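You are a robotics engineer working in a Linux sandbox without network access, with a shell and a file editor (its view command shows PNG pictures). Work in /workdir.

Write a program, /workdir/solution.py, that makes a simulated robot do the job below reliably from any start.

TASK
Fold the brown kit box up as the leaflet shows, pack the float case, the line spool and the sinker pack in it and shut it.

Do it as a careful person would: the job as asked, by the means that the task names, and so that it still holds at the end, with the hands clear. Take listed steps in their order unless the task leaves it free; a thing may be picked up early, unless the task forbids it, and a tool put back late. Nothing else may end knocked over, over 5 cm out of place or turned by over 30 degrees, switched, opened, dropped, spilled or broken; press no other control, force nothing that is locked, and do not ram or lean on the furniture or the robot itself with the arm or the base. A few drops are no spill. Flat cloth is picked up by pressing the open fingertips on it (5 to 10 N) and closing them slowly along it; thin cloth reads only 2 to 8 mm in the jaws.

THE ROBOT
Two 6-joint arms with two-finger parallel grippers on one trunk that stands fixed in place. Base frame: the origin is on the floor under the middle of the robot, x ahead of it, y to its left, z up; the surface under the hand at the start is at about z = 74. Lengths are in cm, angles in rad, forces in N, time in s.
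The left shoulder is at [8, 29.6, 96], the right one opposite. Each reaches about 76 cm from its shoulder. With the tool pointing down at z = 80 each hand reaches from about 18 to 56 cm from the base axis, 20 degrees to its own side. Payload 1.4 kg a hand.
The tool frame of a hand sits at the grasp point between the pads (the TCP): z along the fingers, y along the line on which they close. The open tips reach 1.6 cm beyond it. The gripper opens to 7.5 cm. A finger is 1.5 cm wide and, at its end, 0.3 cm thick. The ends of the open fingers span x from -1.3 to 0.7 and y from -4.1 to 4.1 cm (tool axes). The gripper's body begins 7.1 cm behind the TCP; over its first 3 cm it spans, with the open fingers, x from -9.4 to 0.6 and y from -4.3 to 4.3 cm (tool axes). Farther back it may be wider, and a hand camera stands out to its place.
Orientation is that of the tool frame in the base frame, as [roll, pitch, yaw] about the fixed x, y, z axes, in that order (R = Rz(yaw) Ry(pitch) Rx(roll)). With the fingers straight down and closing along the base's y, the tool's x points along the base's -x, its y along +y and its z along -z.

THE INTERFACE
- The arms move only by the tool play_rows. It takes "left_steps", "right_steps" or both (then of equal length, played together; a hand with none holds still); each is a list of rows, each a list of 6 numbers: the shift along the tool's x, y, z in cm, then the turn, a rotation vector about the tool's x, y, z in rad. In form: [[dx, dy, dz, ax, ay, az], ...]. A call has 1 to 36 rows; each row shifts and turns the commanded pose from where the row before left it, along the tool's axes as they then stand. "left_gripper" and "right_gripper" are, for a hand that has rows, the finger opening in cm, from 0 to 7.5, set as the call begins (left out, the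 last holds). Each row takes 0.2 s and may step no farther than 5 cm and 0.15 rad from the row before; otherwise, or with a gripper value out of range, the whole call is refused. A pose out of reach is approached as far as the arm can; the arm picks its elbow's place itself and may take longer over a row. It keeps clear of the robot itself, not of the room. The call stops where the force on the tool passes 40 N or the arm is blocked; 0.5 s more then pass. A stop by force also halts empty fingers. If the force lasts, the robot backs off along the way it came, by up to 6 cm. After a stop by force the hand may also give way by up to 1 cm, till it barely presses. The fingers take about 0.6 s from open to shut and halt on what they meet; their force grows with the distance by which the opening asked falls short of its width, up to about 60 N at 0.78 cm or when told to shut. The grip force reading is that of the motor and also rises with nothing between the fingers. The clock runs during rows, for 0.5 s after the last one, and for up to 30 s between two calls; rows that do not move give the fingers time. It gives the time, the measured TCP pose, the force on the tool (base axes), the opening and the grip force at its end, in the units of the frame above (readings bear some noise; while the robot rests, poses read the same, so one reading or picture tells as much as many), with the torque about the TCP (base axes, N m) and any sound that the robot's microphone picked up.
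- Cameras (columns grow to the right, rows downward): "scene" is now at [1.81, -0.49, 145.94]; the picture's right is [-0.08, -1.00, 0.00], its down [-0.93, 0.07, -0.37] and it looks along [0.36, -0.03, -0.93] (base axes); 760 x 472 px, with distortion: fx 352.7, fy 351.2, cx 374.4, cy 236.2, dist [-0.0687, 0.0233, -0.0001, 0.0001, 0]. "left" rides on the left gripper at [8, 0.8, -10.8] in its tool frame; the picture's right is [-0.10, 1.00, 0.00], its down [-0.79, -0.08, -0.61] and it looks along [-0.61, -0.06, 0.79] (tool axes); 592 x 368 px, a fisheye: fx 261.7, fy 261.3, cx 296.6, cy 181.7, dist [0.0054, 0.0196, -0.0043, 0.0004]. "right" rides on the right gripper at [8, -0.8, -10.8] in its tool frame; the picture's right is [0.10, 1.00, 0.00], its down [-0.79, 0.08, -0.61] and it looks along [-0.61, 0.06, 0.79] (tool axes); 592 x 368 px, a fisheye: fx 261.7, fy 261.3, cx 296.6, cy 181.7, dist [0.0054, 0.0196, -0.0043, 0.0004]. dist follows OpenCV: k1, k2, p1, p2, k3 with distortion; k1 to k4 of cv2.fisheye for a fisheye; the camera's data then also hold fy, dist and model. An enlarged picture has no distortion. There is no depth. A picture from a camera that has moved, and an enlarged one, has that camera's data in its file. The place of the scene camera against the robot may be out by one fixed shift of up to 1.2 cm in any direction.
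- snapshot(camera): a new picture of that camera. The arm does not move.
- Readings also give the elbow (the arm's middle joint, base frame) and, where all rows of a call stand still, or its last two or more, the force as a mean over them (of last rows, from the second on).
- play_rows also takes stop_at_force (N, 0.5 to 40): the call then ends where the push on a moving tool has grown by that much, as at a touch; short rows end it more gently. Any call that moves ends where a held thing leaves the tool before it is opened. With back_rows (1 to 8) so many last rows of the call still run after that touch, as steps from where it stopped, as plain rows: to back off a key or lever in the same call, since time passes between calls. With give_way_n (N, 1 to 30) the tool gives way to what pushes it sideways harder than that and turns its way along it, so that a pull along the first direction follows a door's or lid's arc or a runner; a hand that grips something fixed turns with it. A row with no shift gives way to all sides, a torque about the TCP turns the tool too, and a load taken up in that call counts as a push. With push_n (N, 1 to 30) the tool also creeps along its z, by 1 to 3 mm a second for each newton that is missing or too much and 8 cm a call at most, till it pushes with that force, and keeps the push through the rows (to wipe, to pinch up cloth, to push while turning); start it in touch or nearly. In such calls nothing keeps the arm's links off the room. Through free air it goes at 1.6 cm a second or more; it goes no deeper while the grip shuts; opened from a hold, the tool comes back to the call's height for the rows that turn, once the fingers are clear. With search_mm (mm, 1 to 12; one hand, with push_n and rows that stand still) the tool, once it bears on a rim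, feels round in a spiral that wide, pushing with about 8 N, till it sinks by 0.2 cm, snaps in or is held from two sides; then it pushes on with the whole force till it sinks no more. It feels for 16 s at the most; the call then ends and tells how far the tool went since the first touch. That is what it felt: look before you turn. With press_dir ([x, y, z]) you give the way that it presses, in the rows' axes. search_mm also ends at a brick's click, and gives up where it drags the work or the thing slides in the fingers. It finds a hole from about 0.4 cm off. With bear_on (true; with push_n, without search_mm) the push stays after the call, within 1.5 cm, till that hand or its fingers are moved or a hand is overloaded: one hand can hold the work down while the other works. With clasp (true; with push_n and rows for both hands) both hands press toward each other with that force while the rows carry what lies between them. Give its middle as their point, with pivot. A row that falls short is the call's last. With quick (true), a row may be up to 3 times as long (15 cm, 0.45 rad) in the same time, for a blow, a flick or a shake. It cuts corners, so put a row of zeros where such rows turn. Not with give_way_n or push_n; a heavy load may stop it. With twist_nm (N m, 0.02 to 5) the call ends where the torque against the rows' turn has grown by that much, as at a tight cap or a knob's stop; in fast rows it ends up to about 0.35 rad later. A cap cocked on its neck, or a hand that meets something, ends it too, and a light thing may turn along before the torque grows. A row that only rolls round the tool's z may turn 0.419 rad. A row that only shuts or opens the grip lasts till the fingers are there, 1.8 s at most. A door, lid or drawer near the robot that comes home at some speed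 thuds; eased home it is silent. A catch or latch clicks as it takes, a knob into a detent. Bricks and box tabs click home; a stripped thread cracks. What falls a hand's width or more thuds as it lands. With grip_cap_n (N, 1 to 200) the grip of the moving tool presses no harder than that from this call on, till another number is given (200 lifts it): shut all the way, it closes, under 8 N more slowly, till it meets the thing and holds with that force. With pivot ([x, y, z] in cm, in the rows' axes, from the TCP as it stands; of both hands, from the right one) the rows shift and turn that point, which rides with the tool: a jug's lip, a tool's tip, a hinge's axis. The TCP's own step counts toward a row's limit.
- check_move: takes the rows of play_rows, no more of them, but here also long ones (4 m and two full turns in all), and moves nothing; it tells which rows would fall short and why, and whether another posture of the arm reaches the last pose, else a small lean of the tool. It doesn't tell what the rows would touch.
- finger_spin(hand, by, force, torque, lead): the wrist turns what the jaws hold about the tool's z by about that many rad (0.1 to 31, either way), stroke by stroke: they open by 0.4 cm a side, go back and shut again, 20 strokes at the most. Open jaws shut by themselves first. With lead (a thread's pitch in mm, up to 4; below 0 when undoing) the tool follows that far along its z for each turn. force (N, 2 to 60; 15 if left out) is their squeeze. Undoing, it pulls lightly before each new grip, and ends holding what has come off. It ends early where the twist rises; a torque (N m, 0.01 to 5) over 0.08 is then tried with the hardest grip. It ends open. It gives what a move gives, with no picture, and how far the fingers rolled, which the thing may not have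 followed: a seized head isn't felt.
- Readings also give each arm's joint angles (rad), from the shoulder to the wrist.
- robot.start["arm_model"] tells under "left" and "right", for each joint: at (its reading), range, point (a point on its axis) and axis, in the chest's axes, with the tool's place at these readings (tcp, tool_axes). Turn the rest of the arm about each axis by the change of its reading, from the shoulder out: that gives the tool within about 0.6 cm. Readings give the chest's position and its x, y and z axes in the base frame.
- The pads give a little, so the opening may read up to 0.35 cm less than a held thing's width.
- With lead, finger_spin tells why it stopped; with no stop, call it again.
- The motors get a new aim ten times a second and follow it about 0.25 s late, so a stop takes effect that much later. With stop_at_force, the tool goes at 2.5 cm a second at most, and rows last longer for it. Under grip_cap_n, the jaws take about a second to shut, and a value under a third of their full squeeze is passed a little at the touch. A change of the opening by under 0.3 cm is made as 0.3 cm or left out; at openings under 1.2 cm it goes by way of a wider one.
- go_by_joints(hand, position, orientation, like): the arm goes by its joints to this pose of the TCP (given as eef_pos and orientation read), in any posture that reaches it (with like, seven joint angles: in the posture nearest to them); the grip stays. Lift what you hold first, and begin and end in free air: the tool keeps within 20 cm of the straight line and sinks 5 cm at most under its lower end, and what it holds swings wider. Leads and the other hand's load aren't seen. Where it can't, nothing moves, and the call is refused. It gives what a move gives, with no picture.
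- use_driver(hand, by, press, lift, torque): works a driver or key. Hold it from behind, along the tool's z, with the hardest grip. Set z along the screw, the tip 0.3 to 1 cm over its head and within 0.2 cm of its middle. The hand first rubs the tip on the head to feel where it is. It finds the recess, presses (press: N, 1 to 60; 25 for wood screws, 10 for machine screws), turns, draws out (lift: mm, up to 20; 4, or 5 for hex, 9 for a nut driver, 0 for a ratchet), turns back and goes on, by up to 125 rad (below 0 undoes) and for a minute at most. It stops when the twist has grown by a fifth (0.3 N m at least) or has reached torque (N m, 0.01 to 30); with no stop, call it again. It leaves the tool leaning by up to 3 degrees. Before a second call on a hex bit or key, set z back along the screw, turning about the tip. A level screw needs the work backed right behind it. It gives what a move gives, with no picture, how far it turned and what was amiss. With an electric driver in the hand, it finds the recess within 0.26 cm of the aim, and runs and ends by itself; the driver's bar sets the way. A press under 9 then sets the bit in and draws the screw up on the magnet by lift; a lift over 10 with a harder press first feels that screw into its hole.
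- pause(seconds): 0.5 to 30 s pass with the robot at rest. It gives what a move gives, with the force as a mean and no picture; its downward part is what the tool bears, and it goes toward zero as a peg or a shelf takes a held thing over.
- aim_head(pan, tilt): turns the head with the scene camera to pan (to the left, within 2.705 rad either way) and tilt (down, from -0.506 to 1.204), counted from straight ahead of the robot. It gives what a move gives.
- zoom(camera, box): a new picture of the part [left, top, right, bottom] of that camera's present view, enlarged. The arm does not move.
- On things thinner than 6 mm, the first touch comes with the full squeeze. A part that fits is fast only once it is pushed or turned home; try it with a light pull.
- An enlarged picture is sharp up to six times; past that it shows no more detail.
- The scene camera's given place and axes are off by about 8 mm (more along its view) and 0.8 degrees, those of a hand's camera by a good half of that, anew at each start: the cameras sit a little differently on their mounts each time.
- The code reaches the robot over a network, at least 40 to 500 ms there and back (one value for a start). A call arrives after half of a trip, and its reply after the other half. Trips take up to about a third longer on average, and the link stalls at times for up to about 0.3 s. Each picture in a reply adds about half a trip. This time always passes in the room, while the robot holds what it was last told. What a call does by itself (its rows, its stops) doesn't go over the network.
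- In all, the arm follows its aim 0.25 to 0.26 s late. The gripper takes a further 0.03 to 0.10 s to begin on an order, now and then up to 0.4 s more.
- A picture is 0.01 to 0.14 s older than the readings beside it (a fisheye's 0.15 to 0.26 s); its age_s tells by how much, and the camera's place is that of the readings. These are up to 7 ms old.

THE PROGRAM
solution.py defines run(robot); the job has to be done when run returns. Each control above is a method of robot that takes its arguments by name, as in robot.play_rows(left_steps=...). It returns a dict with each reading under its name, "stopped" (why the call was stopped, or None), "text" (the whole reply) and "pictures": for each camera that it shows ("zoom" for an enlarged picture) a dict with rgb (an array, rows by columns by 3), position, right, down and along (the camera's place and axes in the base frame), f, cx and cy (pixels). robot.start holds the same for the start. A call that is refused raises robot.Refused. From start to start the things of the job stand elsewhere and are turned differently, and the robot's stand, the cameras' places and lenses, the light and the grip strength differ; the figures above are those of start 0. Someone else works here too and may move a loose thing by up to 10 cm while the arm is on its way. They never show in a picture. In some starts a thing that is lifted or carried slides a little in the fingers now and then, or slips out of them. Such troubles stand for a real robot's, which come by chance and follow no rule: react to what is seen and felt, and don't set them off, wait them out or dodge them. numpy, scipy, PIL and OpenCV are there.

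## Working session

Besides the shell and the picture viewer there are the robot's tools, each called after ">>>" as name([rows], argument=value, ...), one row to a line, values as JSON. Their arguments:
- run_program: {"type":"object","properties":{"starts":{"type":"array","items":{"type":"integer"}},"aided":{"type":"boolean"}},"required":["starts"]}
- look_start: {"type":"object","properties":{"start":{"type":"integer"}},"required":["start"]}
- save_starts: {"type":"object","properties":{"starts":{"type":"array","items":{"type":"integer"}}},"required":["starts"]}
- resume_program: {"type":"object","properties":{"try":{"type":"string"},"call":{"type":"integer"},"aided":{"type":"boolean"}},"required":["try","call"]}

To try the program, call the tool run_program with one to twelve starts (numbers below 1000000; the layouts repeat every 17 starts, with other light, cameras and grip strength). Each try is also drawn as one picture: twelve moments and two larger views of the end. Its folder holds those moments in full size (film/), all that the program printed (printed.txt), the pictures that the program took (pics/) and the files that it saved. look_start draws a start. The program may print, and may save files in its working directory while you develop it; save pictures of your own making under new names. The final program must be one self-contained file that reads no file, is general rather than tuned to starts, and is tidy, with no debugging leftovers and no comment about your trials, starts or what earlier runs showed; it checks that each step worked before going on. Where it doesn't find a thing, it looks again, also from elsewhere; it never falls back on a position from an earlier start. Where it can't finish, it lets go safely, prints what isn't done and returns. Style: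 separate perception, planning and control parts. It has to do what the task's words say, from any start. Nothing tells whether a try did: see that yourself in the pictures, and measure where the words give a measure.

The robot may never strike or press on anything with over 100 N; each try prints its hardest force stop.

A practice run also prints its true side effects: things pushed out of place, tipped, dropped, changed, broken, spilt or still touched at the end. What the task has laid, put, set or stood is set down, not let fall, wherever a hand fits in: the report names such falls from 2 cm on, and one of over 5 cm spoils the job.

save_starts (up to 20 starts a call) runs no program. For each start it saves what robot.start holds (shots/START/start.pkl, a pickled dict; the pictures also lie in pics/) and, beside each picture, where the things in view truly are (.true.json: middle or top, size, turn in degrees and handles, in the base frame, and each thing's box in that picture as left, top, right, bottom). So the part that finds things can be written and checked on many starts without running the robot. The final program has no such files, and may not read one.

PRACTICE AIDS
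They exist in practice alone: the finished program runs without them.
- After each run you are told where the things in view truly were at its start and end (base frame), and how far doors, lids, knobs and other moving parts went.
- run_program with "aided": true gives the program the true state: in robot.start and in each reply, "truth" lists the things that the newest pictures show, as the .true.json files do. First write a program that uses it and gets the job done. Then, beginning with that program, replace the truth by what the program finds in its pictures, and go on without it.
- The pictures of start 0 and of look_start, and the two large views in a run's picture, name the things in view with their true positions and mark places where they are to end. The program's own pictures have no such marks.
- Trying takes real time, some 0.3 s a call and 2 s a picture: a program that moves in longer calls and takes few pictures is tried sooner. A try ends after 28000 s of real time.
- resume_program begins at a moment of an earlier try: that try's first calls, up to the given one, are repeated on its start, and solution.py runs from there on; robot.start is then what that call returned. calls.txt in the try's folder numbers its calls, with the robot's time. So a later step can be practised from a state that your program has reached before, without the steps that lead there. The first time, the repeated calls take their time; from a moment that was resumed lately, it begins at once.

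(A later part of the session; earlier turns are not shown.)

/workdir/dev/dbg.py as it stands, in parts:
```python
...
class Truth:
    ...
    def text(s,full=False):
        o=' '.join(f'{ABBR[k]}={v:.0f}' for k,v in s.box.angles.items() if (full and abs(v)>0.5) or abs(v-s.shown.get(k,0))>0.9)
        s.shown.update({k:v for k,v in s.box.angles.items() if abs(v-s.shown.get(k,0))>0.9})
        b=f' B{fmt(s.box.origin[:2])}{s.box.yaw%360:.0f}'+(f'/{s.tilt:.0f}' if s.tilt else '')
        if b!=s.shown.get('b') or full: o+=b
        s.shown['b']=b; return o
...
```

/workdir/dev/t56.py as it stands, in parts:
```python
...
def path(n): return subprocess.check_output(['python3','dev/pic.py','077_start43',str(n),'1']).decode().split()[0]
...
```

>>> run_program(starts=[222,223,224,225,226,227,228,229,230,231,232,237])

```text
start 222: the program ran to its end; ended at 711 s after 398 calls; force stops 0; side effects: none; picture: runs/095_start222/film.png
truly, at the start (base frame, cm): brown kit box middle [51.3, 1.3, 74.1], turned 150.0 degrees; float case middle [47.9, 36.2, 74.9], turned -22.0 degrees; brown kit box inside top [51.3, 1.2, 74.3], turned 150.0 degrees; line spool middle [61.2, 34.4, 74.8], turned -76.0 degrees; sinker pack middle [52.6, -32.9, 74.9], turned -75.0 degrees; brown kit box right lid wing middle [31.9, -12.0, 74.1], turned to 0.0 degrees (shut 90.0, open 0.0); brown kit box right back ear middle [36.3, -2.3, 74.1], turned to 0.0 degrees (shut 90.0, open 0.0); brown kit box lid middle [40.9, -16.8, 74.1], turned to -0.0 degrees (shut 90.0, open 0.0); brown kit box back wall middle [46.0, -8.0, 74.1], turned to -0.0 degrees (shut 90.0, open 0.0); brown kit box lid flap middle [36.0, -25.2, 74.1], turned to 0.0 degrees (shut 90.0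, open 0.0); brown kit box right side middle [41.6, 6.9, 74.1], turned to 0.0 degrees (shut 90.0, open 0.0); brown kit box left lid wing middle [49.5, -22.2, 74.1], turned to 0.0 degrees (shut 90.0, open 0.0); brown kit box left back ear middle [55.7, -13.5, 74.1], turned to 0.0 degrees (shut 90.0, open 0.0); brown kit box left side middle [61.1, -4.3, 74.1], turned to -0.0 degrees (shut 90.0, open 0.0); brown kit box right front ear middle [47.0, 16.2, 74.1], turned to -0.0 degrees (shut 90.0, open 0.0); brown kit box front wall middle [56.7, 10.6, 74.1], turned to -0.0 degrees (shut 90.0, open 0.0)
truly, at the end (base frame, cm): brown kit box middle [42.2, 3.4, 74.1], turned 180.0 degrees; brown kit box wall top middle [42.2, 11.3, 79.3], turned to 79.9 degrees (shut 90.0, open 0.0); brown kit box front wall middle [42.2, 11.6, 76.7], turned to 89.5 degrees (shut 90.0, open 0.0); brown kit box inner wall middle [42.2, 10.9, 76.9], turned to 99.1 degrees (shut 90.0, open 0.0); brown kit box lid flap middle [42.2, 10.4, 76.8], turned to 86.2 degrees (shut 90.0, open 0.0)
truly, parts that move: brown kit box right lid wing turns from 90 (shut) to 0 (open) degrees: 0 at the start, 0 to 156.4 on the way, 92.4 at the end; brown kit box right back ear turns from 90 (shut) to 0 (open) degrees: 0 at the start, -7.4 to 155.6 on the way, 90 at the end; brown kit box lid turns from 90 (shut) to 0 (open) degrees: -0 at the start, -0 to 93.6 on the way, 93.6 at the end; brown kit box back wall turns from 90 (shut) to 0 (open) degrees: -0 at the start, -2.4 to 90.6 on the way, 87.6 at the end; brown kit box lid flap turns from 90 (shut) to 0 (open) degrees: 0 at the start, -20.6 to 124.6 on the way, 86.2 at the end; brown kit box right side turns from 90 (shut) to 0 (open) degrees: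 0 at the start, 0 to 139.6 on the way, 91.4 at the end; brown kit box left lid wing turns from 90 (shut) to 0 (open) degrees: 0 at the start, 0 to 156.7 on the way, 92.6 at the end; brown kit box left back ear turns from 90 (shut) to 0 (open) degrees: 0 at the start, -12.2 to 155.6 on the way, 89.8 at the end

start 223: the program ran to its end; ended at 725 s after 405 calls; force stops 0; side effects: none; picture: runs/095_start223/film.png
truly, at the start (base frame, cm): brown kit box middle [39.8, 14.8, 74.1], turned -165.0 degrees; float case middle [35.1, 45.5, 74.9], turned -11.0 degrees; brown kit box inside top [39.8, 14.6, 74.3], turned -165.0 degrees; line spool middle [54.0, 44.6, 74.8], turned -86.0 degrees; sinker pack middle [39.2, -22.9, 74.9], turned -73.0 degrees; brown kit box right back ear middle [31.6, 1.7, 74.1], turned to 0.0 degrees (shut 90.0, open 0.0); brown kit box right lid wing middle [35.3, -8.3, 74.1], turned to 0.0 degrees (shut 90.0, open 0.0); brown kit box right side middle [28.9, 12.0, 74.1], turned to 0.0 degrees (shut 90.0, open 0.0); brown kit box back wall middle [42.4, 4.4, 74.1], turned to -0.0 degrees (shut 90.0, open 0.0); brown kit box lid middle [45.0, -5.5, 74.1], turned to 0.0 degrees (shut 90.0, open 0.0); brown kit box inner wall middle [35.6, 30.7, 74.1], turned to -0.0 degrees (shut 90.0, open 0.0); brown kit box wall top middle [36.3, 28.0, 74.1], turned to -0.0 degrees (shut 90.0, open 0.0); brown kit box right front ear middle [26.2, 22.4, 74.1], turned to -0.0 degrees (shut 90.0, open 0.0); brown kit box front wall middle [37.1, 25.2, 74.1], turned to -0.0 degrees (shut 90.0, open 0.0); brown kit box lid flap middle [47.5, -14.9, 74.1], turned to 0.0 degrees (shut 90.0, open 0.0); brown kit box left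 back ear middle [53.3, 7.3, 74.1], turned to 0.0 degrees (shut 90.0, open 0.0)
truly, at the end (base frame, cm): yellow core pin middle [41.0, -60.9, 75.5], turned -90.0 degrees; blue core pin middle [41.0, -65.3, 75.5], turned -90.0 degrees; red core pin middle [41.0, -69.7, 75.4], turned -90.0 degrees; brown kit box wall top middle [38.9, 10.9, 79.3], turned to 79.5 degrees (shut 90.0, open 0.0); pin board middle [45.7, -65.3, 75.0], turned -90.0 degrees; brown kit box front wall middle [38.9, 11.2, 76.7], turned to 89.5 degrees (shut 90.0, open 0.0); brown kit box inner wall middle [38.9, 10.5, 76.9], turned to 99.5 degrees (shut 90.0, open 0.0); brown kit box lid flap middle [38.9, 10.1, 76.6], turned to 85.6 degrees (shut 90.0, open 0.0)
truly, parts that move: brown kit box right back ear turns from 90 (shut) to 0 (open) degrees: 0 at the start, -6.6 to 156.3 on the way, 89.8 at the end; brown kit box right lid wing turns from 90 (shut) to 0 (open) degrees: 0 at the start, 0 to 158.3 on the way, 93.6 at the end; brown kit box right side turns from 90 (shut) to 0 (open) degrees: 0 at the start, 0 to 139 on the way, 91 at the end; brown kit box back wall turns from 90 (shut) to 0 (open) degrees: -0 at the start, -2.5 to 90.5 on the way, 87.7 at the end; brown kit box lid turns from 90 (shut) to 0 (open) degrees: 0 at the start, 0 to 94.2 on the way, 94.2 at the end; brown kit box inner wall turns from 90 (shut) to 0 (open) degrees: -0 at the start, -0.1 to 110.6 on the way, 99.5 at the end; brown kit box wall top turns from 90 (shut) to 0 (open) degrees: -0 at the start, -0.1 to 98.1 on the way, 79.5 at the end; brown kit box right front ear turns from 90 (shut) to 0 (open) degrees: -0 at the start, -6.4 to 144.1 on the way, 89.6 at the end

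start 224: the program ran to its end; ended at 797 s after 399 calls; force stops 0; side effects: none; picture: runs/095_start224/film.png
truly, at the start (base frame, cm): brown kit box middle [42.4, -0.3, 74.1], turned 169.0 degrees; float case middle [44.1, 27.2, 74.9], turned 6.0 degrees; brown kit box inside top [42.4, -0.5, 74.3], turned 169.0 degrees; line spool middle [57.7, 24.4, 74.8], turned -104.0 degrees; sinker pack middle [47.6, -41.4, 74.9], turned -96.0 degrees; brown kit box right back ear middle [29.3, -8.5, 74.1], turned to 0.0 degrees (shut 90.0, open 0.0); brown kit box right front ear middle [33.6, 12.5, 74.1], turned to -0.0 degrees (shut 90.0, open 0.0); brown kit box back wall middle [40.3, -10.8, 74.1], turned to -0.0 degrees (shut 90.0, open 0.0); brown kit box right lid wing middle [28.2, -19.1, 74.1], turned to 0.0 degrees (shut 90.0, open 0.0); brown kit box inner wall middle [45.7, 15.8, 74.1], turned to -0.0 degrees (shut 90.0, open 0.0); brown kit box wall top middle [45.1, 13.1, 74.1], turned to -0.0 degrees (shut 90.0, open 0.0); brown kit box front wall middle [44.5, 10.2, 74.1], turned to -0.0 degrees (shut 90.0, open 0.0); brown kit box lid middle [38.2, -20.8, 74.1], turned to 0.0 degrees (shut 90.0, open 0.0); brown kit box right side middle [31.4, 1.9, 74.1], turned to 0.0 degrees (shut 90.0, open 0.0); brown kit box left back ear middle [51.2, -13.0, 74.1], turned to 0.0 degrees (shut 90.0, open 0.0); brown kit box lid flap middle [36.3, -30.3, 74.1], turned to 0.0 degrees (shut 90.0, open 0.0)
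truly, at the end (base frame, cm): brown kit box middle [39.1, -0.1, 74.1], turned 179.0 degrees; brown kit box right back ear middle [33.2, -7.9, 76.6], turned to 89.6 degrees (shut 90.0, open 0.0); brown kit box wall top middle [39.2, 7.7, 79.3], turned to 80.4 degrees (shut 90.0, open 0.0); brown kit box back wall middle [39.0, -8.4, 76.7], turned to 87.7 degrees (shut 90.0, open 0.0); brown kit box front wall middle [39.2, 8.1, 76.7], turned to 89.5 degrees (shut 90.0, open 0.0); brown kit box inner wall middle [39.2, 7.4, 76.8], turned to 98.7 degrees (shut 90.0, open 0.0); brown kit box lid flap middle [39.2, 6.9, 76.7], turned to 85.7 degrees (shut 90.0, open 0.0)
truly, parts that move: brown kit box right back ear turns from 90 (shut) to 0 (open) degrees: 0 at the start, -7.2 to 155.5 on the way, 89.6 at the end; brown kit box right front ear turns from 90 (shut) to 0 (open) degrees: -0 at the start, -6.9 to 143.4 on the way, 89.6 at the end; brown kit box back wall turns from 90 (shut) to 0 (open) degrees: -0 at the start, -2.4 to 90.6 on the way, 87.7 at the end; brown kit box right lid wing turns from 90 (shut) to 0 (open) degrees: 0 at the start, 0 to 157.9 on the way, 93.4 at the end; brown kit box inner wall turns from 90 (shut) to 0 (open) degrees: -0 at the start, -0.1 to 109.4 on the way, 98.7 at the end; brown kit box wall top turns from 90 (shut) to 0 (open) degrees: -0 at the start, -0.1 to 98.6 on the way, 80.4 at the end; brown kit box front wall turns from 90 (shut) to 0 (open) degrees: -0 at the start, -1 to 90.5 on the way, 89.5 at the end; brown kit box lid turns from 90 (shut) to 0 (open) degrees: 0 at the start, 0 to 94.1 on the way, 94.1 at the end

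start 225: the program ran to its end; ended at 686 s after 398 calls; force stops 0; side effects: none; picture: runs/095_start225/film.png
truly, at the start (base frame, cm): brown kit box middle [51.6, 6.1, 74.1], turned -171.0 degrees; float case middle [54.2, 30.9, 74.9], turned -3.0 degrees; brown kit box inside top [51.6, 5.9, 74.3], turned -171.0 degrees; line spool middle [65.9, 33.4, 74.8], turned -83.0 degrees; sinker pack middle [55.4, -36.7, 74.9], turned -61.0 degrees; brown kit box right back ear middle [42.3, -6.3, 74.1], turned to 0.0 degrees (shut 90.0, open 0.0); brown kit box right lid wing middle [45.0, -16.6, 74.1], turned to 0.0 degrees (shut 90.0, open 0.0); brown kit box right side middle [40.5, 4.2, 74.1], turned to 0.0 degrees (shut 90.0, open 0.0); brown kit box back wall middle [53.3, -4.5, 74.1], turned to -0.0 degrees (shut 90.0, open 0.0); brown kit box lid middle [55.0, -14.6, 74.1], turned to 0.0 degrees (shut 90.0, open 0.0); brown kit box right front ear middle [38.8, 14.9, 74.1], turned to -0.0 degrees (shut 90.0, open 0.0); brown kit box lid flap middle [56.5, -24.2, 74.1], turned to 0.0 degrees (shut 90.0, open 0.0); brown kit box front wall middle [49.9, 16.6, 74.1], turned to -0.0 degrees (shut 90.0, open 0.0); brown kit box left lid wing middle [65.1, -13.3, 74.1], turned to 0.0 degrees (shut 90.0, open 0.0); brown kit box left back ear middle [64.4, -2.7, 74.1], turned to 0.0 degrees (shut 90.0, open 0.0); brown kit box wall top middle [49.4, 19.5, 74.1], turned to -0.0 degrees (shut 90.0, open 0.0)
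truly, at the end (base frame, cm): brown kit box middle [46.1, 3.2, 74.1], turned -180.0 degrees; brown kit box wall top middle [46.1, 11.1, 79.3], turned to 78.8 degrees (shut 90.0, open 0.0); brown kit box front wall middle [46.1, 11.4, 76.7], turned to 89.6 degrees (shut 90.0, open 0.0)
truly, parts that move: brown kit box right back ear turns from 90 (shut) to 0 (open) degrees: 0 at the start, -6.6 to 155.8 on the way, 89.7 at the end; brown kit box right lid wing turns from 90 (shut) to 0 (open) degrees: 0 at the start, 0 to 157.9 on the way, 93.3 at the end; brown kit box right side turns from 90 (shut) to 0 (open) degrees: 0 at the start, 0 to 138.9 on the way, 91.3 at the end; brown kit box back wall turns from 90 (shut) to 0 (open) degrees: -0 at the start, -2 to 90.5 on the way, 87.7 at the end; brown kit box lid turns from 90 (shut) to 0 (open) degrees: 0 at the start, 0 to 93.8 on the way, 93.8 at the end; brown kit box right front ear turns from 90 (shut) to 0 (open) degrees: -0 at the start, -6.4 to 143.4 on the way, 89.6 at the end; brown kit box lid flap turns from 90 (shut) to 0 (open) degrees: 0 at the start, -20.5 to 123.2 on the way, 86 at the end; brown kit box front wall turns from 90 (shut) to 0 (open) degrees: -0 at the start, -0.8 to 90.5 on the way, 89.6 at the end

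start 226: the program ran to its end; ended at 750 s after 414 calls; force stops 0; side effects: none; picture: runs/095_start226/film.png
truly, at the start (base frame, cm): brown kit box middle [45.3, -7.2, 74.1], turned 158.0 degrees; float case middle [43.6, 26.4, 74.9], turned 9.0 degrees; brown kit box inside top [45.3, -7.4, 74.3], turned 158.0 degrees; line spool middle [55.2, 28.2, 74.8], turned -95.0 degrees; sinker pack middle [43.3, -42.4, 74.9], turned -85.0 degrees; brown kit box right front ear middle [39.1, 7.0, 74.1], turned to -0.0 degrees (shut 90.0, open 0.0); brown kit box right side middle [34.9, -3.0, 74.1], turned to 0.0 degrees (shut 90.0, open 0.0); brown kit box right back ear middle [30.9, -12.8, 74.1], turned to 0.0 degrees (shut 90.0, open 0.0); brown kit box right lid wing middle [27.8, -23.0, 74.1], turned to 0.0 degrees (shut 90.0, open 0.0); brown kit box wall top middle [50.5, 5.4, 74.1], turned to -0.0 degrees (shut 90.0, open 0.0); brown kit box front wall middle [49.4, 2.7, 74.1], turned to -0.0 degrees (shut 90.0, open 0.0); brown kit box back wall middle [41.2, -17.2, 74.1], turned to -0.0 degrees (shut 90.0, open 0.0); brown kit box inner wall middle [51.6, 8.0, 74.1], turned to -0.0 degrees (shut 90.0, open 0.0); brown kit box lid middle [37.4, -26.6, 74.1], turned to 0.0 degrees (shut 90.0, open 0.0); brown kit box lid flap middle [33.6, -35.6, 74.1], turned to 0.0 degrees (shut 90.0, open 0.0); brown kit box left lid wing middle [46.6, -30.8, 74.1], turned to 0.0 degrees (shut 90.0, open 0.0)
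truly, at the end (base frame, cm): brown kit box middle [38.7, 2.5, 74.1], turned 179.0 degrees; brown kit box wall top middle [38.8, 10.3, 79.3], turned to 80.2 degrees (shut 90.0, open 0.0); brown kit box front wall middle [38.8, 10.6, 76.7], turned to 89.5 degrees (shut 90.0, open 0.0); brown kit box inner wall middle [38.8, 9.9, 76.9], turned to 98.8 degrees (shut 90.0, open 0.0); brown kit box lid flap middle [38.8, 9.5, 76.5], turned to 85.2 degrees (shut 90.0, open 0.0); brown kit box right back ear middle [32.7, -5.3, 76.6], turned to 89.6 degrees (shut 90.0, open 0.0)
truly, parts that move: brown kit box right front ear turns from 90 (shut) to 0 (open) degrees: -0 at the start, -6.7 to 143.5 on the way, 89.6 at the end; brown kit box right side turns from 90 (shut) to 0 (open) degrees: 0 at the start, 0 to 139.3 on the way, 91 at the end; brown kit box right back ear turns from 90 (shut) to 0 (open) degrees: 0 at the start, -6.7 to 155.5 on the way, 89.6 at the end; brown kit box right lid wing turns from 90 (shut) to 0 (open) degrees: 0 at the start, 0 to 159.1 on the way, 94 at the end; brown kit box wall top turns from 90 (shut) to 0 (open) degrees: -0 at the start, -0.1 to 98.8 on the way, 80.2 at the end; brown kit box front wall turns from 90 (shut) to 0 (open) degrees: -0 at the start, -1.4 to 90.5 on the way, 89.5 at the end; brown kit box back wall turns from 90 (shut) to 0 (open) degrees: -0 at the start, -2.3 to 90.5 on the way, 87.7 at the end; brown kit box inner wall turns from 90 (shut) to 0 (open) degrees: -0 at the start, -0 to 109 on the way, 98.8 at the end

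start 227: the program ran to its end; ended at 764 s after 420 calls; force stops 0; side effects: none; picture: runs/095_start227/film.png
truly, at the start (base frame, cm): brown kit box middle [49.7, 7.3, 74.1], turned 155.0 degrees; float case middle [46.3, 35.5, 74.9], turned 3.0 degrees; brown kit box inside top [49.7, 7.2, 74.3], turned 155.0 degrees; line spool middle [60.4, 37.1, 74.8], turned -72.0 degrees; sinker pack middle [48.4, -32.1, 74.9], turned -73.0 degrees; brown kit box right lid wing middle [31.6, -7.7, 74.1], turned to 0.0 degrees (shut 90.0, open 0.0); brown kit box lid middle [40.9, -11.7, 74.1], turned to 0.0 degrees (shut 90.0, open 0.0); brown kit box right back ear middle [35.1, 2.3, 74.1], turned to 0.0 degrees (shut 90.0, open 0.0); brown kit box lid flap middle [36.8, -20.5, 74.1], turned to 0.0 degrees (shut 90.0, open 0.0); brown kit box back wall middle [45.2, -2.4, 74.1], turned to -0.0 degrees (shut 90.0, open 0.0); brown kit box left lid wing middle [50.0, -16.2, 74.1], turned to 0.0 degrees (shut 90.0, open 0.0); brown kit box right side middle [39.6, 12.0, 74.1], turned to 0.0 degrees (shut 90.0, open 0.0); brown kit box left back ear middle [55.4, -7.1, 74.1], turned to 0.0 degrees (shut 90.0, open 0.0); brown kit box left side middle [59.9, 2.6, 74.1], turned to -0.0 degrees (shut 90.0, open 0.0); brown kit box right front ear middle [44.1, 21.8, 74.1], turned to -0.0 degrees (shut 90.0, open 0.0); brown kit box front wall middle [54.3, 17.0, 74.1], turned to -0.0 degrees (shut 90.0, open 0.0)
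truly, at the end (base frame, cm): brown kit box middle [41.4, 5.8, 74.1], turned -179.0 degrees; brown kit box right front ear middle [35.6, 13.5, 76.7], turned to 89.6 degrees (shut 90.0, open 0.0); brown kit box wall top middle [41.3, 13.6, 79.3], turned to 80.0 degrees (shut 90.0, open 0.0); brown kit box front wall middle [41.3, 13.9, 76.7], turned to 89.5 degrees (shut 90.0, open 0.0); brown kit box inner wall middle [41.3, 13.2, 76.9], turned to 99.0 degrees (shut 90.0, open 0.0); brown kit box lid flap middle [41.3, 12.8, 76.8], turned to 86.2 degrees (shut 90.0, open 0.0); brown kit box right side middle [32.8, 5.6, 76.7], turned to 89.6 degrees (shut 90.0, open 0.0); brown kit box right lid wing middle [33.3, 5.2, 77.1], turned to 92.6 degrees (shut 90.0, open 0.0)
truly, parts that move: brown kit box right lid wing turns from 90 (shut) to 0 (open) degrees: 0 at the start, 0 to 156.5 on the way, 92.6 at the end; brown kit box lid turns from 90 (shut) to 0 (open) degrees: 0 at the start, 0 to 93.6 on the way, 93.6 at the end; brown kit box right back ear turns from 90 (shut) to 0 (open) degrees: 0 at the start, -6.8 to 155.4 on the way, 90.4 at the end; brown kit box lid flap turns from 90 (shut) to 0 (open) degrees: 0 at the start, -20.6 to 123.9 on the way, 86.2 at the end; brown kit box back wall turns from 90 (shut) to 0 (open) degrees: -0 at the start, -2.2 to 90.6 on the way, 87.7 at the end; brown kit box left lid wing turns from 90 (shut) to 0 (open) degrees: 0 at the start, 0 to 157.4 on the way, 93 at the end; brown kit box right side turns from 90 (shut) to 0 (open) degrees: 0 at the start, 0 to 139.1 on the way, 89.6 at the end; brown kit box left back ear turns from 90 (shut) to 0 (open) degrees: 0 at the start, -11 to 155.5 on the way, 90.4 at the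 end
trouble: the right hand does not hold the sinker pack

start 228: the program ran to its end; ended at 804 s after 398 calls; force stops 0; side effects: none; picture: runs/095_start228/film.png
truly, at the start (base frame, cm): brown kit box middle [44.1, 4.5, 74.1], turned -166.0 degrees; float case middle [43.7, 31.5, 74.9], turned -9.0 degrees; brown kit box inside top [44.1, 4.3, 74.3], turned -166.0 degrees; line spool middle [58.1, 31.3, 74.8], turned -105.0 degrees; sinker pack middle [47.6, -36.5, 74.9], turned -89.0 degrees; brown kit box right back ear middle [35.9, -8.7, 74.1], turned to 0.0 degrees (shut 90.0, open 0.0); brown kit box right lid wing middle [39.5, -18.6, 74.1], turned to 0.0 degrees (shut 90.0, open 0.0); brown kit box right side middle [33.2, 1.7, 74.1], turned to -0.0 degrees (shut 90.0, open 0.0); brown kit box back wall middle [46.7, -5.9, 74.1], turned to -0.0 degrees (shut 90.0, open 0.0); brown kit box lid middle [49.3, -15.8, 74.1], turned to 0.0 degrees (shut 90.0, open 0.0); brown kit box right front ear middle [30.5, 12.1, 74.1], turned to -0.0 degrees (shut 90.0, open 0.0); brown kit box lid flap middle [51.7, -25.2, 74.1], turned to 0.0 degrees (shut 90.0, open 0.0); brown kit box left back ear middle [57.6, -3.1, 74.1], turned to 0.0 degrees (shut 90.0, open 0.0); brown kit box front wall middle [41.4, 14.9, 74.1], turned to -0.0 degrees (shut 90.0, open 0.0); brown kit box left lid wing middle [59.2, -13.6, 74.1], turned to 0.0 degrees (shut 90.0, open 0.0); brown kit box left side middle [54.9, 7.3, 74.1], turned to -0.0 degrees (shut 90.0, open 0.0)
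truly, at the end (base frame, cm): brown kit box middle [39.0, 2.6, 74.1], turned 179.0 degrees; brown kit box wall top middle [39.2, 10.4, 79.3], turned to 81.6 degrees (shut 90.0, open 0.0); brown kit box front wall middle [39.2, 10.8, 76.7], turned to 89.5 degrees (shut 90.0, open 0.0); brown kit box inner wall middle [39.1, 10.1, 76.8], turned to 97.5 degrees (shut 90.0, open 0.0); brown kit box lid flap middle [39.1, 9.6, 76.7], turned to 85.8 degrees (shut 90.0, open 0.0); brown kit box right back ear middle [33.1, -5.1, 76.6], turned to 91.0 degrees (shut 90.0, open 0.0)
truly, parts that move: brown kit box right back ear turns from 90 (shut) to 0 (open) degrees: 0 at the start, -6.1 to 155.6 on the way, 91 at the end; brown kit box right lid wing turns from 90 (shut) to 0 (open) degrees: 0 at the start, 0 to 157.5 on the way, 93.4 at the end; brown kit box right side turns from 90 (shut) to 0 (open) degrees: -0 at the start, -0 to 138.6 on the way, 91.2 at the end; brown kit box back wall turns from 90 (shut) to 0 (open) degrees: -0 at the start, -3 to 90.6 on the way, 87.7 at the end; brown kit box lid turns from 90 (shut) to 0 (open) degrees: 0 at the start, 0 to 94 on the way, 94 at the end; brown kit box right front ear turns from 90 (shut) to 0 (open) degrees: -0 at the start, -5.9 to 143.8 on the way, 89.6 at the end; brown kit box lid flap turns from 90 (shut) to 0 (open) degrees: 0 at the start, -20.6 to 124.3 on the way, 85.8 at the end; brown kit box left back ear turns from 90 (shut) to 0 (open) degrees: 0 at the start, -12.3 to 155.9 on the way, 90.3 at the end

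start 229: the program ran to its end; ended at 797 s after 395 calls; force stops 0; side effects: none; picture: runs/095_start229/film.png
truly, at the start (base frame, cm): brown kit box middle [51.2, 12.1, 74.1], turned -168.0 degrees; float case middle [49.0, 35.9, 74.9], turned 14.0 degrees; brown kit box inside top [51.2, 12.0, 74.3], turned -168.0 degrees; line spool middle [61.7, 38.6, 74.8], turned -75.0 degrees; sinker pack middle [51.8, -31.8, 74.9], turned -78.0 degrees; brown kit box right back ear middle [42.4, -0.6, 74.1], turned to 0.0 degrees (shut 90.0, open 0.0); brown kit box right front ear middle [38.1, 20.4, 74.1], turned to -0.0 degrees (shut 90.0, open 0.0); brown kit box right side middle [40.2, 9.9, 74.1], turned to 0.0 degrees (shut 90.0, open 0.0); brown kit box right lid wing middle [45.5, -10.7, 74.1], turned to 0.0 degrees (shut 90.0, open 0.0); brown kit box inner wall middle [47.9, 28.3, 74.1], turned to -0.0 degrees (shut 90.0, open 0.0); brown kit box wall top middle [48.5, 25.5, 74.1], turned to -0.0 degrees (shut 90.0, open 0.0); brown kit box front wall middle [49.0, 22.6, 74.1], turned to -0.0 degrees (shut 90.0, open 0.0); brown kit box back wall middle [53.3, 1.6, 74.1], turned to -0.0 degrees (shut 90.0, open 0.0); brown kit box lid middle [55.4, -8.4, 74.1], turned to 0.0 degrees (shut 90.0, open 0.0); brown kit box left front ear middle [60.0, 24.9, 74.1], turned to -0.0 degrees (shut 90.0, open 0.0); brown kit box lid flap middle [57.4, -17.9, 74.1], turned to 0.0 degrees (shut 90.0, open 0.0)
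truly, at the end (base frame, cm): brown kit box middle [41.2, 0.5, 74.1], turned -179.0 degrees; brown kit box wall top middle [41.1, 8.3, 79.3], turned to 80.1 degrees (shut 90.0, open 0.0); brown kit box right back ear middle [35.7, -7.5, 76.6], turned to 89.5 degrees (shut 90.0, open 0.0); brown kit box front wall middle [41.0, 8.7, 76.7], turned to 89.5 degrees (shut 90.0, open 0.0); brown kit box inner wall middle [41.1, 8.0, 76.9], turned to 98.9 degrees (shut 90.0, open 0.0); brown kit box back wall middle [41.4, -7.8, 76.7], turned to 87.7 degrees (shut 90.0, open 0.0); brown kit box lid flap middle [41.1, 7.5, 76.6], turned to 85.5 degrees (shut 90.0, open 0.0); yellow core pin middle [51.0, -70.9, 75.5], turned -90.0 degrees
truly, parts that move: brown kit box right back ear turns from 90 (shut) to 0 (open) degrees: 0 at the start, -6.7 to 155.3 on the way, 89.5 at the end; brown kit box right front ear turns from 90 (shut) to 0 (open) degrees: -0 at the start, -6.7 to 143.8 on the way, 89.6 at the end; brown kit box right side turns from 90 (shut) to 0 (open) degrees: 0 at the start, 0 to 139.2 on the way, 91.3 at the end; brown kit box right lid wing turns from 90 (shut) to 0 (open) degrees: 0 at the start, 0 to 157.8 on the way, 93.4 at the end; brown kit box inner wall turns from 90 (shut) to 0 (open) degrees: -0 at the start, -0 to 109.5 on the way, 98.9 at the end; brown kit box wall top turns from 90 (shut) to 0 (open) degrees: -0 at the start, -0 to 98.3 on the way, 80.1 at the end; brown kit box front wall turns from 90 (shut) to 0 (open) degrees: -0 at the start, -0.8 to 90.5 on the way, 89.5 at the end; brown kit box back wall turns from 90 (shut) to 0 (open) degrees: -0 at the start, -2.3 to 90.6 on the way, 87.7 at the end

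start 230: the program ran to its end; ended at 796 s after 454 calls; force stops 0; side effects: none; picture: runs/095_start230/film.png
truly, at the start (base frame, cm): brown kit box middle [32.7, 14.6, 74.1], turned 162.0 degrees; float case middle [34.5, 40.1, 74.9], turned -16.0 degrees; brown kit box inside top [32.7, 14.4, 74.3], turned 162.0 degrees; line spool middle [46.9, 42.6, 74.8], turned -95.0 degrees; sinker pack middle [35.2, -26.9, 74.9], turned -73.0 degrees; brown kit box back wall middle [29.3, 4.4, 74.1], turned to -0.0 degrees (shut 90.0, open 0.0); brown kit box lid middle [26.1, -5.3, 74.1], turned to -0.0 degrees (shut 90.0, open 0.0); brown kit box right lid wing middle [16.4, -2.4, 74.1], turned to 0.0 degrees (shut 90.0, open 0.0); brown kit box right back ear middle [18.7, 8.0, 74.1], turned to 0.0 degrees (shut 90.0, open 0.0); brown kit box left lid wing middle [35.7, -8.8, 74.1], turned to 0.0 degrees (shut 90.0, open 0.0); brown kit box left back ear middle [40.0, 0.9, 74.1], turned to 0.0 degrees (shut 90.0, open 0.0); brown kit box lid flap middle [23.0, -14.5, 74.1], turned to 0.0 degrees (shut 90.0, open 0.0); brown kit box right front ear middle [25.5, 28.3, 74.1], turned to -0.0 degrees (shut 90.0, open 0.0); brown kit box front wall middle [36.1, 24.8, 74.1], turned to -0.0 degrees (shut 90.0, open 0.0); brown kit box wall top middle [37.0, 27.5, 74.1], turned to -0.0 degrees (shut 90.0, open 0.0); brown kit box inner wall middle [37.9, 30.2, 74.1], turned to -0.0 degrees (shut 90.0, open 0.0)
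truly, at the end (base frame, cm): brown kit box middle [35.8, 0.0, 74.1], turned 179.0 degrees; yellow core pin middle [36.0, -65.9, 75.5], turned -90.0 degrees; blue core pin middle [36.0, -70.3, 75.5], turned -90.0 degrees; brown kit box wall top middle [35.9, 7.9, 79.3], turned to 81.1 degrees (shut 90.0, open 0.0); brown kit box right back ear middle [29.9, -7.6, 76.6], turned to 91.0 degrees (shut 90.0, open 0.0); red core pin middle [36.0, -74.7, 75.4], turned -90.0 degrees; pin board middle [40.7, -70.3, 75.0], turned -90.0 degrees; brown kit box front wall middle [35.9, 8.2, 76.7], turned to 89.5 degrees (shut 90.0, open 0.0); brown kit box back wall middle [35.7, -8.2, 76.7], turned to 87.7 degrees (shut 90.0, open 0.0); brown kit box inner wall middle [35.9, 7.5, 76.8], turned to 98.0 degrees (shut 90.0, open 0.0); brown kit box lid flap middle [35.9, 7.1, 76.7], turned to 85.9 degrees (shut 90.0, open 0.0)
truly, parts that move: brown kit box back wall turns from 90 (shut) to 0 (open) degrees: -0 at the start, -2.4 to 90.6 on the way, 87.7 at the end; brown kit box lid turns from 90 (shut) to 0 (open) degrees: -0 at the start, -0 to 93.9 on the way, 93.9 at the end; brown kit box right lid wing turns from 90 (shut) to 0 (open) degrees: 0 at the start, 0 to 157.6 on the way, 93.3 at the end; brown kit box right back ear turns from 90 (shut) to 0 (open) degrees: 0 at the start, -6.7 to 154.9 on the way, 91 at the end; brown kit box left lid wing turns from 90 (shut) to 0 (open) degrees: 0 at the start, -0.2 to 158.5 on the way, 93.9 at the end; brown kit box left back ear turns from 90 (shut) to 0 (open) degrees: 0 at the start, -13 to 155.2 on the way, 90.4 at the end; brown kit box lid flap turns from 90 (shut) to 0 (open) degrees: 0 at the start, -20.8 to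 123.5 on the way, 85.9 at the end; brown kit box right front ear turns from 90 (shut) to 0 (open) degrees: -0 at the start, -6.7 to 144 on the way, 89.6 at the end

start 231: the program ran to its end; ended at 793 s after 400 calls; force stops 0; side effects: none; picture: runs/095_start231/film.png
truly, at the start (base frame, cm): brown kit box middle [47.5, 0.7, 74.1], turned 175.0 degrees; float case middle [49.1, 27.5, 74.9], turned -22.0 degrees; brown kit box inside top [47.5, 0.5, 74.3], turned 175.0 degrees; line spool middle [61.5, 27.2, 74.8], turned -116.0 degrees; sinker pack middle [50.1, -42.3, 74.9], turned -63.0 degrees; brown kit box right back ear middle [35.4, -9.0, 74.1], turned to 0.0 degrees (shut 90.0, open 0.0); brown kit box right lid wing middle [35.5, -19.6, 74.1], turned to 0.0 degrees (shut 90.0, open 0.0); brown kit box right side middle [36.3, 1.7, 74.1], turned to 0.0 degrees (shut 90.0, open 0.0); brown kit box back wall middle [46.5, -10.0, 74.1], turned to -0.0 degrees (shut 90.0, open 0.0); brown kit box lid middle [45.6, -20.2, 74.1], turned to 0.0 degrees (shut 90.0, open 0.0); brown kit box lid flap middle [44.8, -29.9, 74.1], turned to 0.0 degrees (shut 90.0, open 0.0); brown kit box right front ear middle [37.3, 12.4, 74.1], turned to -0.0 degrees (shut 90.0, open 0.0); brown kit box left lid wing middle [55.7, -21.4, 74.1], turned to 0.0 degrees (shut 90.0, open 0.0); brown kit box left back ear middle [57.7, -11.0, 74.1], turned to 0.0 degrees (shut 90.0, open 0.0); brown kit box front wall middle [48.4, 11.4, 74.1], turned to -0.0 degrees (shut 90.0, open 0.0); brown kit box left side middle [58.7, -0.3, 74.1], turned to 0.0 degrees (shut 90.0, open 0.0)
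truly, at the end (base frame, cm): brown kit box middle [41.5, 2.8, 74.1], turned 178.0 degrees; brown kit box wall top middle [41.7, 10.6, 79.3], turned to 80.2 degrees (shut 90.0, open 0.0); brown kit box front wall middle [41.8, 10.9, 76.7], turned to 89.5 degrees (shut 90.0, open 0.0); brown kit box inner wall middle [41.7, 10.2, 76.9], turned to 98.9 degrees (shut 90.0, open 0.0); brown kit box lid flap middle [41.7, 9.8, 76.6], turned to 85.5 degrees (shut 90.0, open 0.0)
truly, parts that move: brown kit box right back ear turns from 90 (shut) to 0 (open) degrees: 0 at the start, -6.8 to 155.5 on the way, 89.8 at the end; brown kit box right lid wing turns from 90 (shut) to 0 (open) degrees: 0 at the start, 0 to 158.8 on the way, 94.1 at the end; brown kit box right side turns from 90 (shut) to 0 (open) degrees: 0 at the start, 0 to 139.1 on the way, 91.1 at the end; brown kit box back wall turns from 90 (shut) to 0 (open) degrees: -0 at the start, -2.9 to 90.5 on the way, 87.7 at the end; brown kit box lid turns from 90 (shut) to 0 (open) degrees: 0 at the start, 0 to 94.3 on the way, 94.3 at the end; brown kit box lid flap turns from 90 (shut) to 0 (open) degrees: 0 at the start, -20.9 to 124.4 on the way, 85.5 at the end; brown kit box right front ear turns from 90 (shut) to 0 (open) degrees: -0 at the start, -6.6 to 143.3 on the way, 89.6 at the end; brown kit box left lid wing turns from 90 (shut) to 0 (open) degrees: 0 at the start, -0.2 to 159.5 on the way, 94.3 at the end

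start 232: the program ran to its end; ended at 799 s after 408 calls; force stops 1, the hardest at 40 N; side effects: none; picture: runs/095_start232/film.png
truly, at the start (base frame, cm): brown kit box middle [34.6, 5.1, 74.1], turned -175.0 degrees; float case middle [31.6, 30.4, 74.9], turned 6.0 degrees; brown kit box inside top [34.6, 4.9, 74.3], turned -175.0 degrees; line spool middle [46.6, 30.8, 74.8], turned -85.0 degrees; sinker pack middle [34.4, -36.2, 74.9], turned -75.0 degrees; brown kit box right back ear middle [24.5, -6.6, 74.1], turned to 0.0 degrees (shut 90.0, open 0.0); brown kit box back wall middle [35.6, -5.6, 74.1], turned to -0.0 degrees (shut 90.0, open 0.0); brown kit box right side middle [23.4, 4.0, 74.1], turned to 0.0 degrees (shut 90.0, open 0.0); brown kit box right lid wing middle [26.5, -17.0, 74.1], turned to 0.0 degrees (shut 90.0, open 0.0); brown kit box lid middle [36.6, -15.8, 74.1], turned to 0.0 degrees (shut 90.0, open 0.0); brown kit box inner wall middle [33.1, 21.5, 74.1], turned to -0.0 degrees (shut 90.0, open 0.0); brown kit box wall top middle [33.3, 18.6, 74.1], turned to -0.0 degrees (shut 90.0, open 0.0); brown kit box front wall middle [33.6, 15.8, 74.1], turned to -0.0 degrees (shut 90.0, open 0.0); brown kit box left back ear middle [46.8, -4.5, 74.1], turned to 0.0 degrees (shut 90.0, open 0.0); brown kit box right front ear middle [22.4, 14.7, 74.1], turned to -0.0 degrees (shut 90.0, open 0.0); brown kit box left front ear middle [44.7, 16.8, 74.1], turned to -0.0 degrees (shut 90.0, open 0.0)
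truly, at the end (base frame, cm): brown kit box middle [36.2, -0.1, 74.1], turned -179.0 degrees; brown kit box wall top middle [36.0, 7.8, 79.3], turned to 81.3 degrees (shut 90.0, open 0.0); brown kit box right back ear middle [30.5, -8.0, 76.6], turned to 89.7 degrees (shut 90.0, open 0.0); brown kit box front wall middle [36.0, 8.1, 76.7], turned to 89.5 degrees (shut 90.0, open 0.0); brown kit box back wall middle [36.3, -8.4, 76.7], turned to 87.7 degrees (shut 90.0, open 0.0); yellow core pin middle [36.0, -75.9, 75.5], turned -90.0 degrees; brown kit box inner wall middle [36.1, 7.4, 76.8], turned to 97.8 degrees (shut 90.0, open 0.0); brown kit box lid flap middle [36.1, 6.9, 76.7], turned to 85.9 degrees (shut 90.0, open 0.0); teal t-shirt middle [62.9, -41.9, 77.8], its own corners (two of the hem, then the upper outer ends) [[72.6, -38.7, 74.7], [63.3, -38.4, 74.5], [56.0, -34.7, 74.8], [66.3, -51.4, 74.5]], the middle of its top edge [53.4, -45.9, 75.5], 23% lying open
truly, parts that move: brown kit box right back ear turns from 90 (shut) to 0 (open) degrees: 0 at the start, -6.8 to 155.6 on the way, 89.7 at the end; brown kit box back wall turns from 90 (shut) to 0 (open) degrees: -0 at the start, -2.5 to 90.6 on the way, 87.7 at the end; brown kit box right side turns from 90 (shut) to 0 (open) degrees: 0 at the start, 0 to 139.1 on the way, 91.1 at the end; brown kit box right lid wing turns from 90 (shut) to 0 (open) degrees: 0 at the start, 0 to 156.4 on the way, 92.5 at the end; brown kit box lid turns from 90 (shut) to 0 (open) degrees: 0 at the start, 0 to 93.9 on the way, 93.9 at the end; brown kit box inner wall turns from 90 (shut) to 0 (open) degrees: -0 at the start, -0 to 107.6 on the way, 97.8 at the end; brown kit box wall top turns from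 90 (shut) to 0 (open) degrees: -0 at the start, -0.1 to 97.4 on the way, 81.3 at the end; brown kit box front wall turns from 90 (shut) to 0 (open) degrees: -0 at the start, -1.2 to 90.5 on the way, 89.5 at the end
trouble: stopped in row 6 (right hand): the force on the tool passed its limit at 40 N (the readings are from after the stop); the commanded pose is now the measured one

start 237: the program ran to its end; ended at 779 s after 435 calls; force stops 0; side effects: none; picture: runs/095_start237/film.png
truly, at the start (base frame, cm): brown kit box middle [45.5, 18.1, 74.1], turned -150.0 degrees; float case middle [43.2, 42.5, 74.9], turned 2.0 degrees; brown kit box inside top [45.6, 17.9, 74.3], turned -150.0 degrees; line spool middle [58.7, 41.5, 74.8], turned -101.0 degrees; sinker pack middle [42.8, -27.9, 74.9], turned -82.0 degrees; brown kit box right back ear middle [41.1, 3.3, 74.1], turned to 0.0 degrees (shut 90.0, open 0.0); brown kit box right side middle [35.8, 12.5, 74.1], turned to 0.0 degrees (shut 90.0, open 0.0); brown kit box inner wall middle [37.4, 32.4, 74.1], turned to -0.0 degrees (shut 90.0, open 0.0); brown kit box right lid wing middle [47.2, -5.4, 74.1], turned to 0.0 degrees (shut 90.0, open 0.0); brown kit box wall top middle [38.8, 29.9, 74.1], turned to -0.0 degrees (shut 90.0, open 0.0); brown kit box front wall middle [40.2, 27.4, 74.1], turned to -0.0 degrees (shut 90.0, open 0.0); brown kit box right front ear middle [30.5, 21.9, 74.1], turned to -0.0 degrees (shut 90.0, open 0.0); brown kit box back wall middle [50.9, 8.8, 74.1], turned to -0.0 degrees (shut 90.0, open 0.0); brown kit box left front ear middle [49.9, 33.0, 74.1], turned to -0.0 degrees (shut 90.0, open 0.0); brown kit box lid middle [55.9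, -0.1, 74.1], turned to 0.0 degrees (shut 90.0, open 0.0); brown kit box left side middle [55.3, 23.6, 74.1], turned to 0.0 degrees (shut 90.0, open 0.0)
truly, at the end (base frame, cm): brown kit box middle [39.0, -2.9, 74.1], turned 180.0 degrees; yellow core pin middle [46.0, -65.9, 75.5], turned -90.0 degrees; brown kit box right back ear middle [33.2, -10.6, 76.6], turned to 90.9 degrees (shut 90.0, open 0.0); brown kit box back wall middle [38.9, -11.1, 76.7], turned to 87.7 degrees (shut 90.0, open 0.0); blue core pin middle [46.0, -70.3, 75.5], turned -90.0 degrees
truly, parts that move: brown kit box right back ear turns from 90 (shut) to 0 (open) degrees: 0 at the start, -6.9 to 156.1 on the way, 90.9 at the end; brown kit box right side turns from 90 (shut) to 0 (open) degrees: 0 at the start, 0 to 139.4 on the way, 91 at the end; brown kit box inner wall turns from 90 (shut) to 0 (open) degrees: -0 at the start, -0.1 to 108.1 on the way, 98.9 at the end; brown kit box right lid wing turns from 90 (shut) to 0 (open) degrees: 0 at the start, 0 to 156.3 on the way, 92.5 at the end; brown kit box wall top turns from 90 (shut) to 0 (open) degrees: -0 at the start, -0.1 to 98.8 on the way, 80.2 at the end; brown kit box front wall turns from 90 (shut) to 0 (open) degrees: -0 at the start, -1.3 to 90.5 on the way, 89.5 at the end; brown kit box right front ear turns from 90 (shut) to 0 (open) degrees: -0 at the start, -6.7 to 143.5 on the way, 89.6 at the end; brown kit box back wall turns from 90 (shut) to 0 (open) degrees: -0 at the start, -2.3 to 90.6 on the way, 87.7 at the end
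```

```bash
cd /workdir && ls runs/095_start222/film; ls runs/095_start222/pics/*.png | tail -24 | xargs -n1 basename | tr '\n' ' '; echo; tail -75 runs/095_start222/calls.txt | awk '{printf "%s:%s ",$1,substr($4,1,4)}'; echo; grep -n -i "stop\|force" runs/095_start232/calls.txt | head; head -c 600 runs/095_start232/printed.txt
```

```text
00_0s.png
01_14s.png
02_64s.png
03_78s.png
04_120s.png
05_156s.png
06_226s.png
07_295s.png
08_373s.png
09_466s.png
10_614s.png
11_711s.png
372_left.png 373_right.png 377_left.png 378_scene.png 381_right.png 387_zoom.png 388_left.png 389_right.png 393_right.png 396_zoom.png 397_left.png 398_right.png 400_zoom.png 401_left.png 402_right.png 412_zoom.png 413_left.png 414_right.png 421_zoom.png 422_left.png 423_right.png 431_zoom.png 432_left.png 433_right.png 
324:snap 325:zoom 326:play 327:snap 328:play 329:play 330:play 331:play 332:zoom 333:snap 334:snap 335:play 336:play 337:play 338:snap 339:snap 340:play 341:play 342:snap 343:play 344:play 345:play 346:play 347:play 348:zoom 349:snap 350:snap 351:play 352:play 353:play 354:snap 355:play 356:zoom 357:snap 358:snap 359:play 360:zoom 361:snap 362:snap 363:play 364:play 365:play 366:play 367:play 368:play 369:play 370:play 371:play 372:zoom 373:snap 374:snap 375:play 376:play 377:play 378:play 379:play 380:play 381:zoom 382:snap 383:snap 384:play 385:play 386:play 387:paus 388:play 389:paus 390:zoom 391:snap 392:snap 393:play 394:play 395:play 396:play 397:play 398:play 
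trouble: stopped in row 6 (right hand): the force on the tool passed its limit at 40 N (the readings are from after the stop); the commanded pose is now the measured one
```

View /workdir/runs/095_start232/film.png

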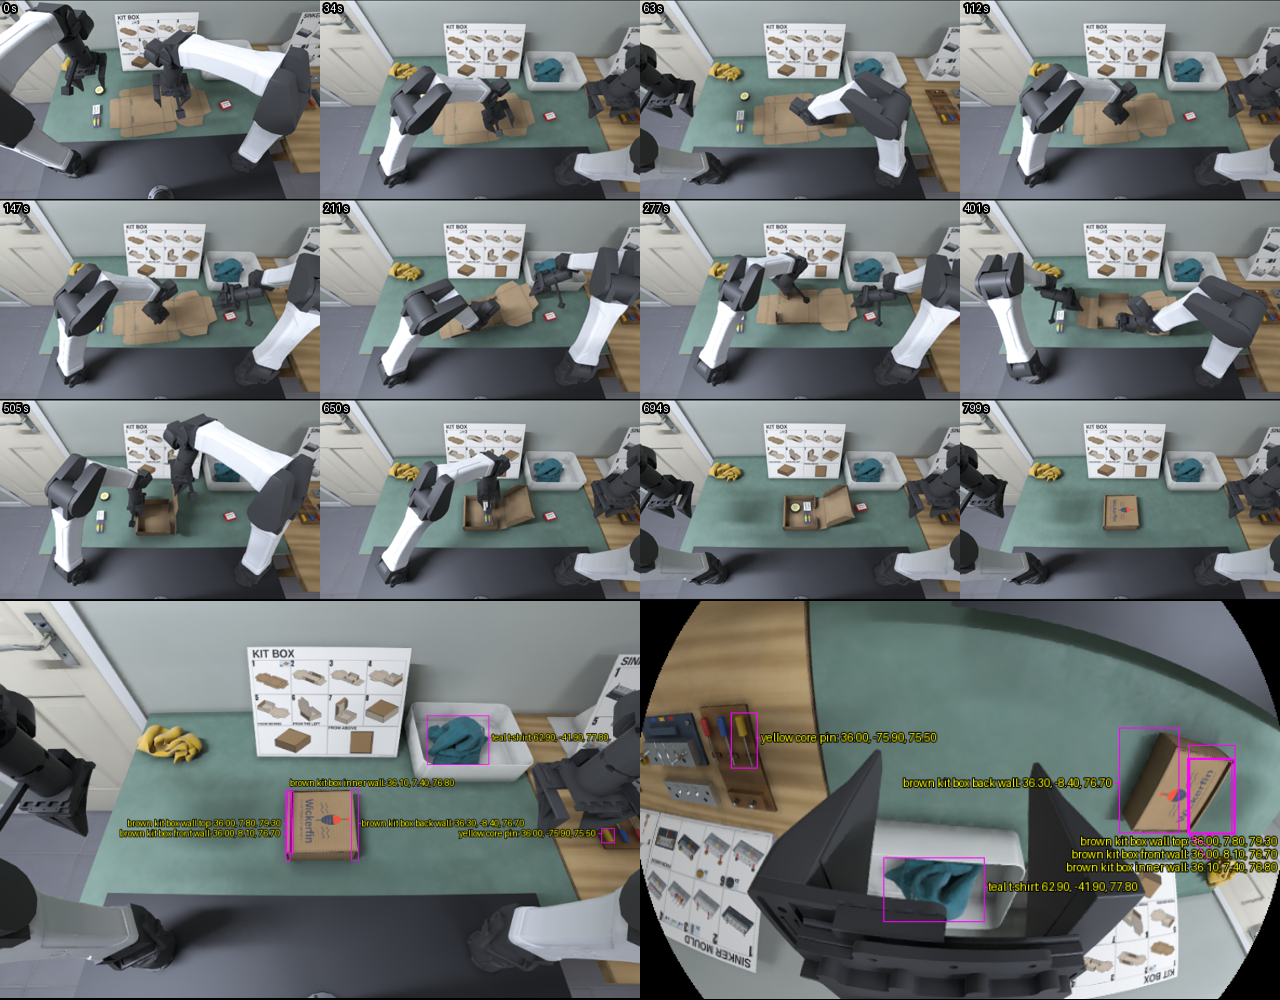

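```bash
cd /workdir && python3 - <<'E'
import glob,os
from PIL import Image,ImageDraw
runs=sorted(glob.glob('runs/095_start*'))
M=Image.new('RGB',(4*400,3*250+2*180))
for i,d in enumerate(runs):
    fs=sorted(glob.glob(d+'/pics/*.png')); n=[os.path.basename(f)[:-4].split('_') for f in fs]
    zs=[int(a) for a,b in n if b=='zoom']
    lone=[f for f,(a,b) in zip(fs,n) if b in('left','right') and not any(0<int(a)-z<=2 for z in zs)]
    im=Image.open(lone[-1]).convert('RGB').crop((96,20,496,270)); ImageDraw.Draw(im).text((4,4),d[-3:],fill='yellow')
    M.paste(im,((i%4)*400,(i//4)*250))
    e=Image.open(sorted(glob.glob(d+'/film/*.png'))[-1]).convert('RGB'); w,h=e.size
    e=e.crop((int(w*.25),int(h*.25),int(w*.75),int(h*.8))).resize((266,180)); ImageDraw.Draw(e).text((4,4),d[-3:],fill='yellow')
    M.paste(e,((i%6)*266,750+(i//6)*180))
M.save('tmp/m.png')
E
sed -n 1,75p runs/095_start232/calls.txt | awk '{printf "%s:%s:%s ",$1,$2,substr($4,1,4)}'
```

```text
1:2.3:play 2:5.8:play 3:7.0:aim_ 4:7.2:snap 5:7.9:snap 6:8.5:zoom 7:8.9:zoom 8:9.6:zoom 9:10.0:zoom 10:17.2:play 11:17.5:snap 12:20.9:play 13:21.1:snap 14:26.3:play 15:26.6:snap 16:29.4:play 17:29.6:snap 18:34.1:play 19:34.3:snap 20:37.9:play 21:38.1:snap 22:42.6:play 23:43.0:snap 24:47.8:play 25:55.0:play 26:55.2:snap 27:59.5:play 28:59.7:snap 29:63.0:play 30:63.2:snap 31:68.8:play 32:69.1:snap 33:72.8:play 34:73.0:snap 35:77.6:play 36:77.8:snap 37:81.4:play 38:81.6:snap 39:87.2:play 40:87.5:zoom 41:89.3:snap 42:89.6:snap 43:112.3:play 44:112.6:zoom 45:113.0:snap 46:113.3:snap 47:115.3:play 48:117.5:play 49:120.4:play 50:120.7:zoom 51:121.1:snap 52:123.8:play 53:125.6:play 54:127.4:play 55:128.5:play 56:130.7:play 57:134.8:play 58:137.6:play 59:138.7:play 60:140.1:play 61:140.3:zoom 62:140.7:snap 63:141.1:snap 64:147.2:play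 65:147.5:zoom 66:147.8:snap 67:148.2:snap 68:150.1:play 69:151.7:play 70:152.6:play 71:154.6:play 72:156.0:play 73:157.6:play 74:161.0:play 75:161.3:zoom 
```

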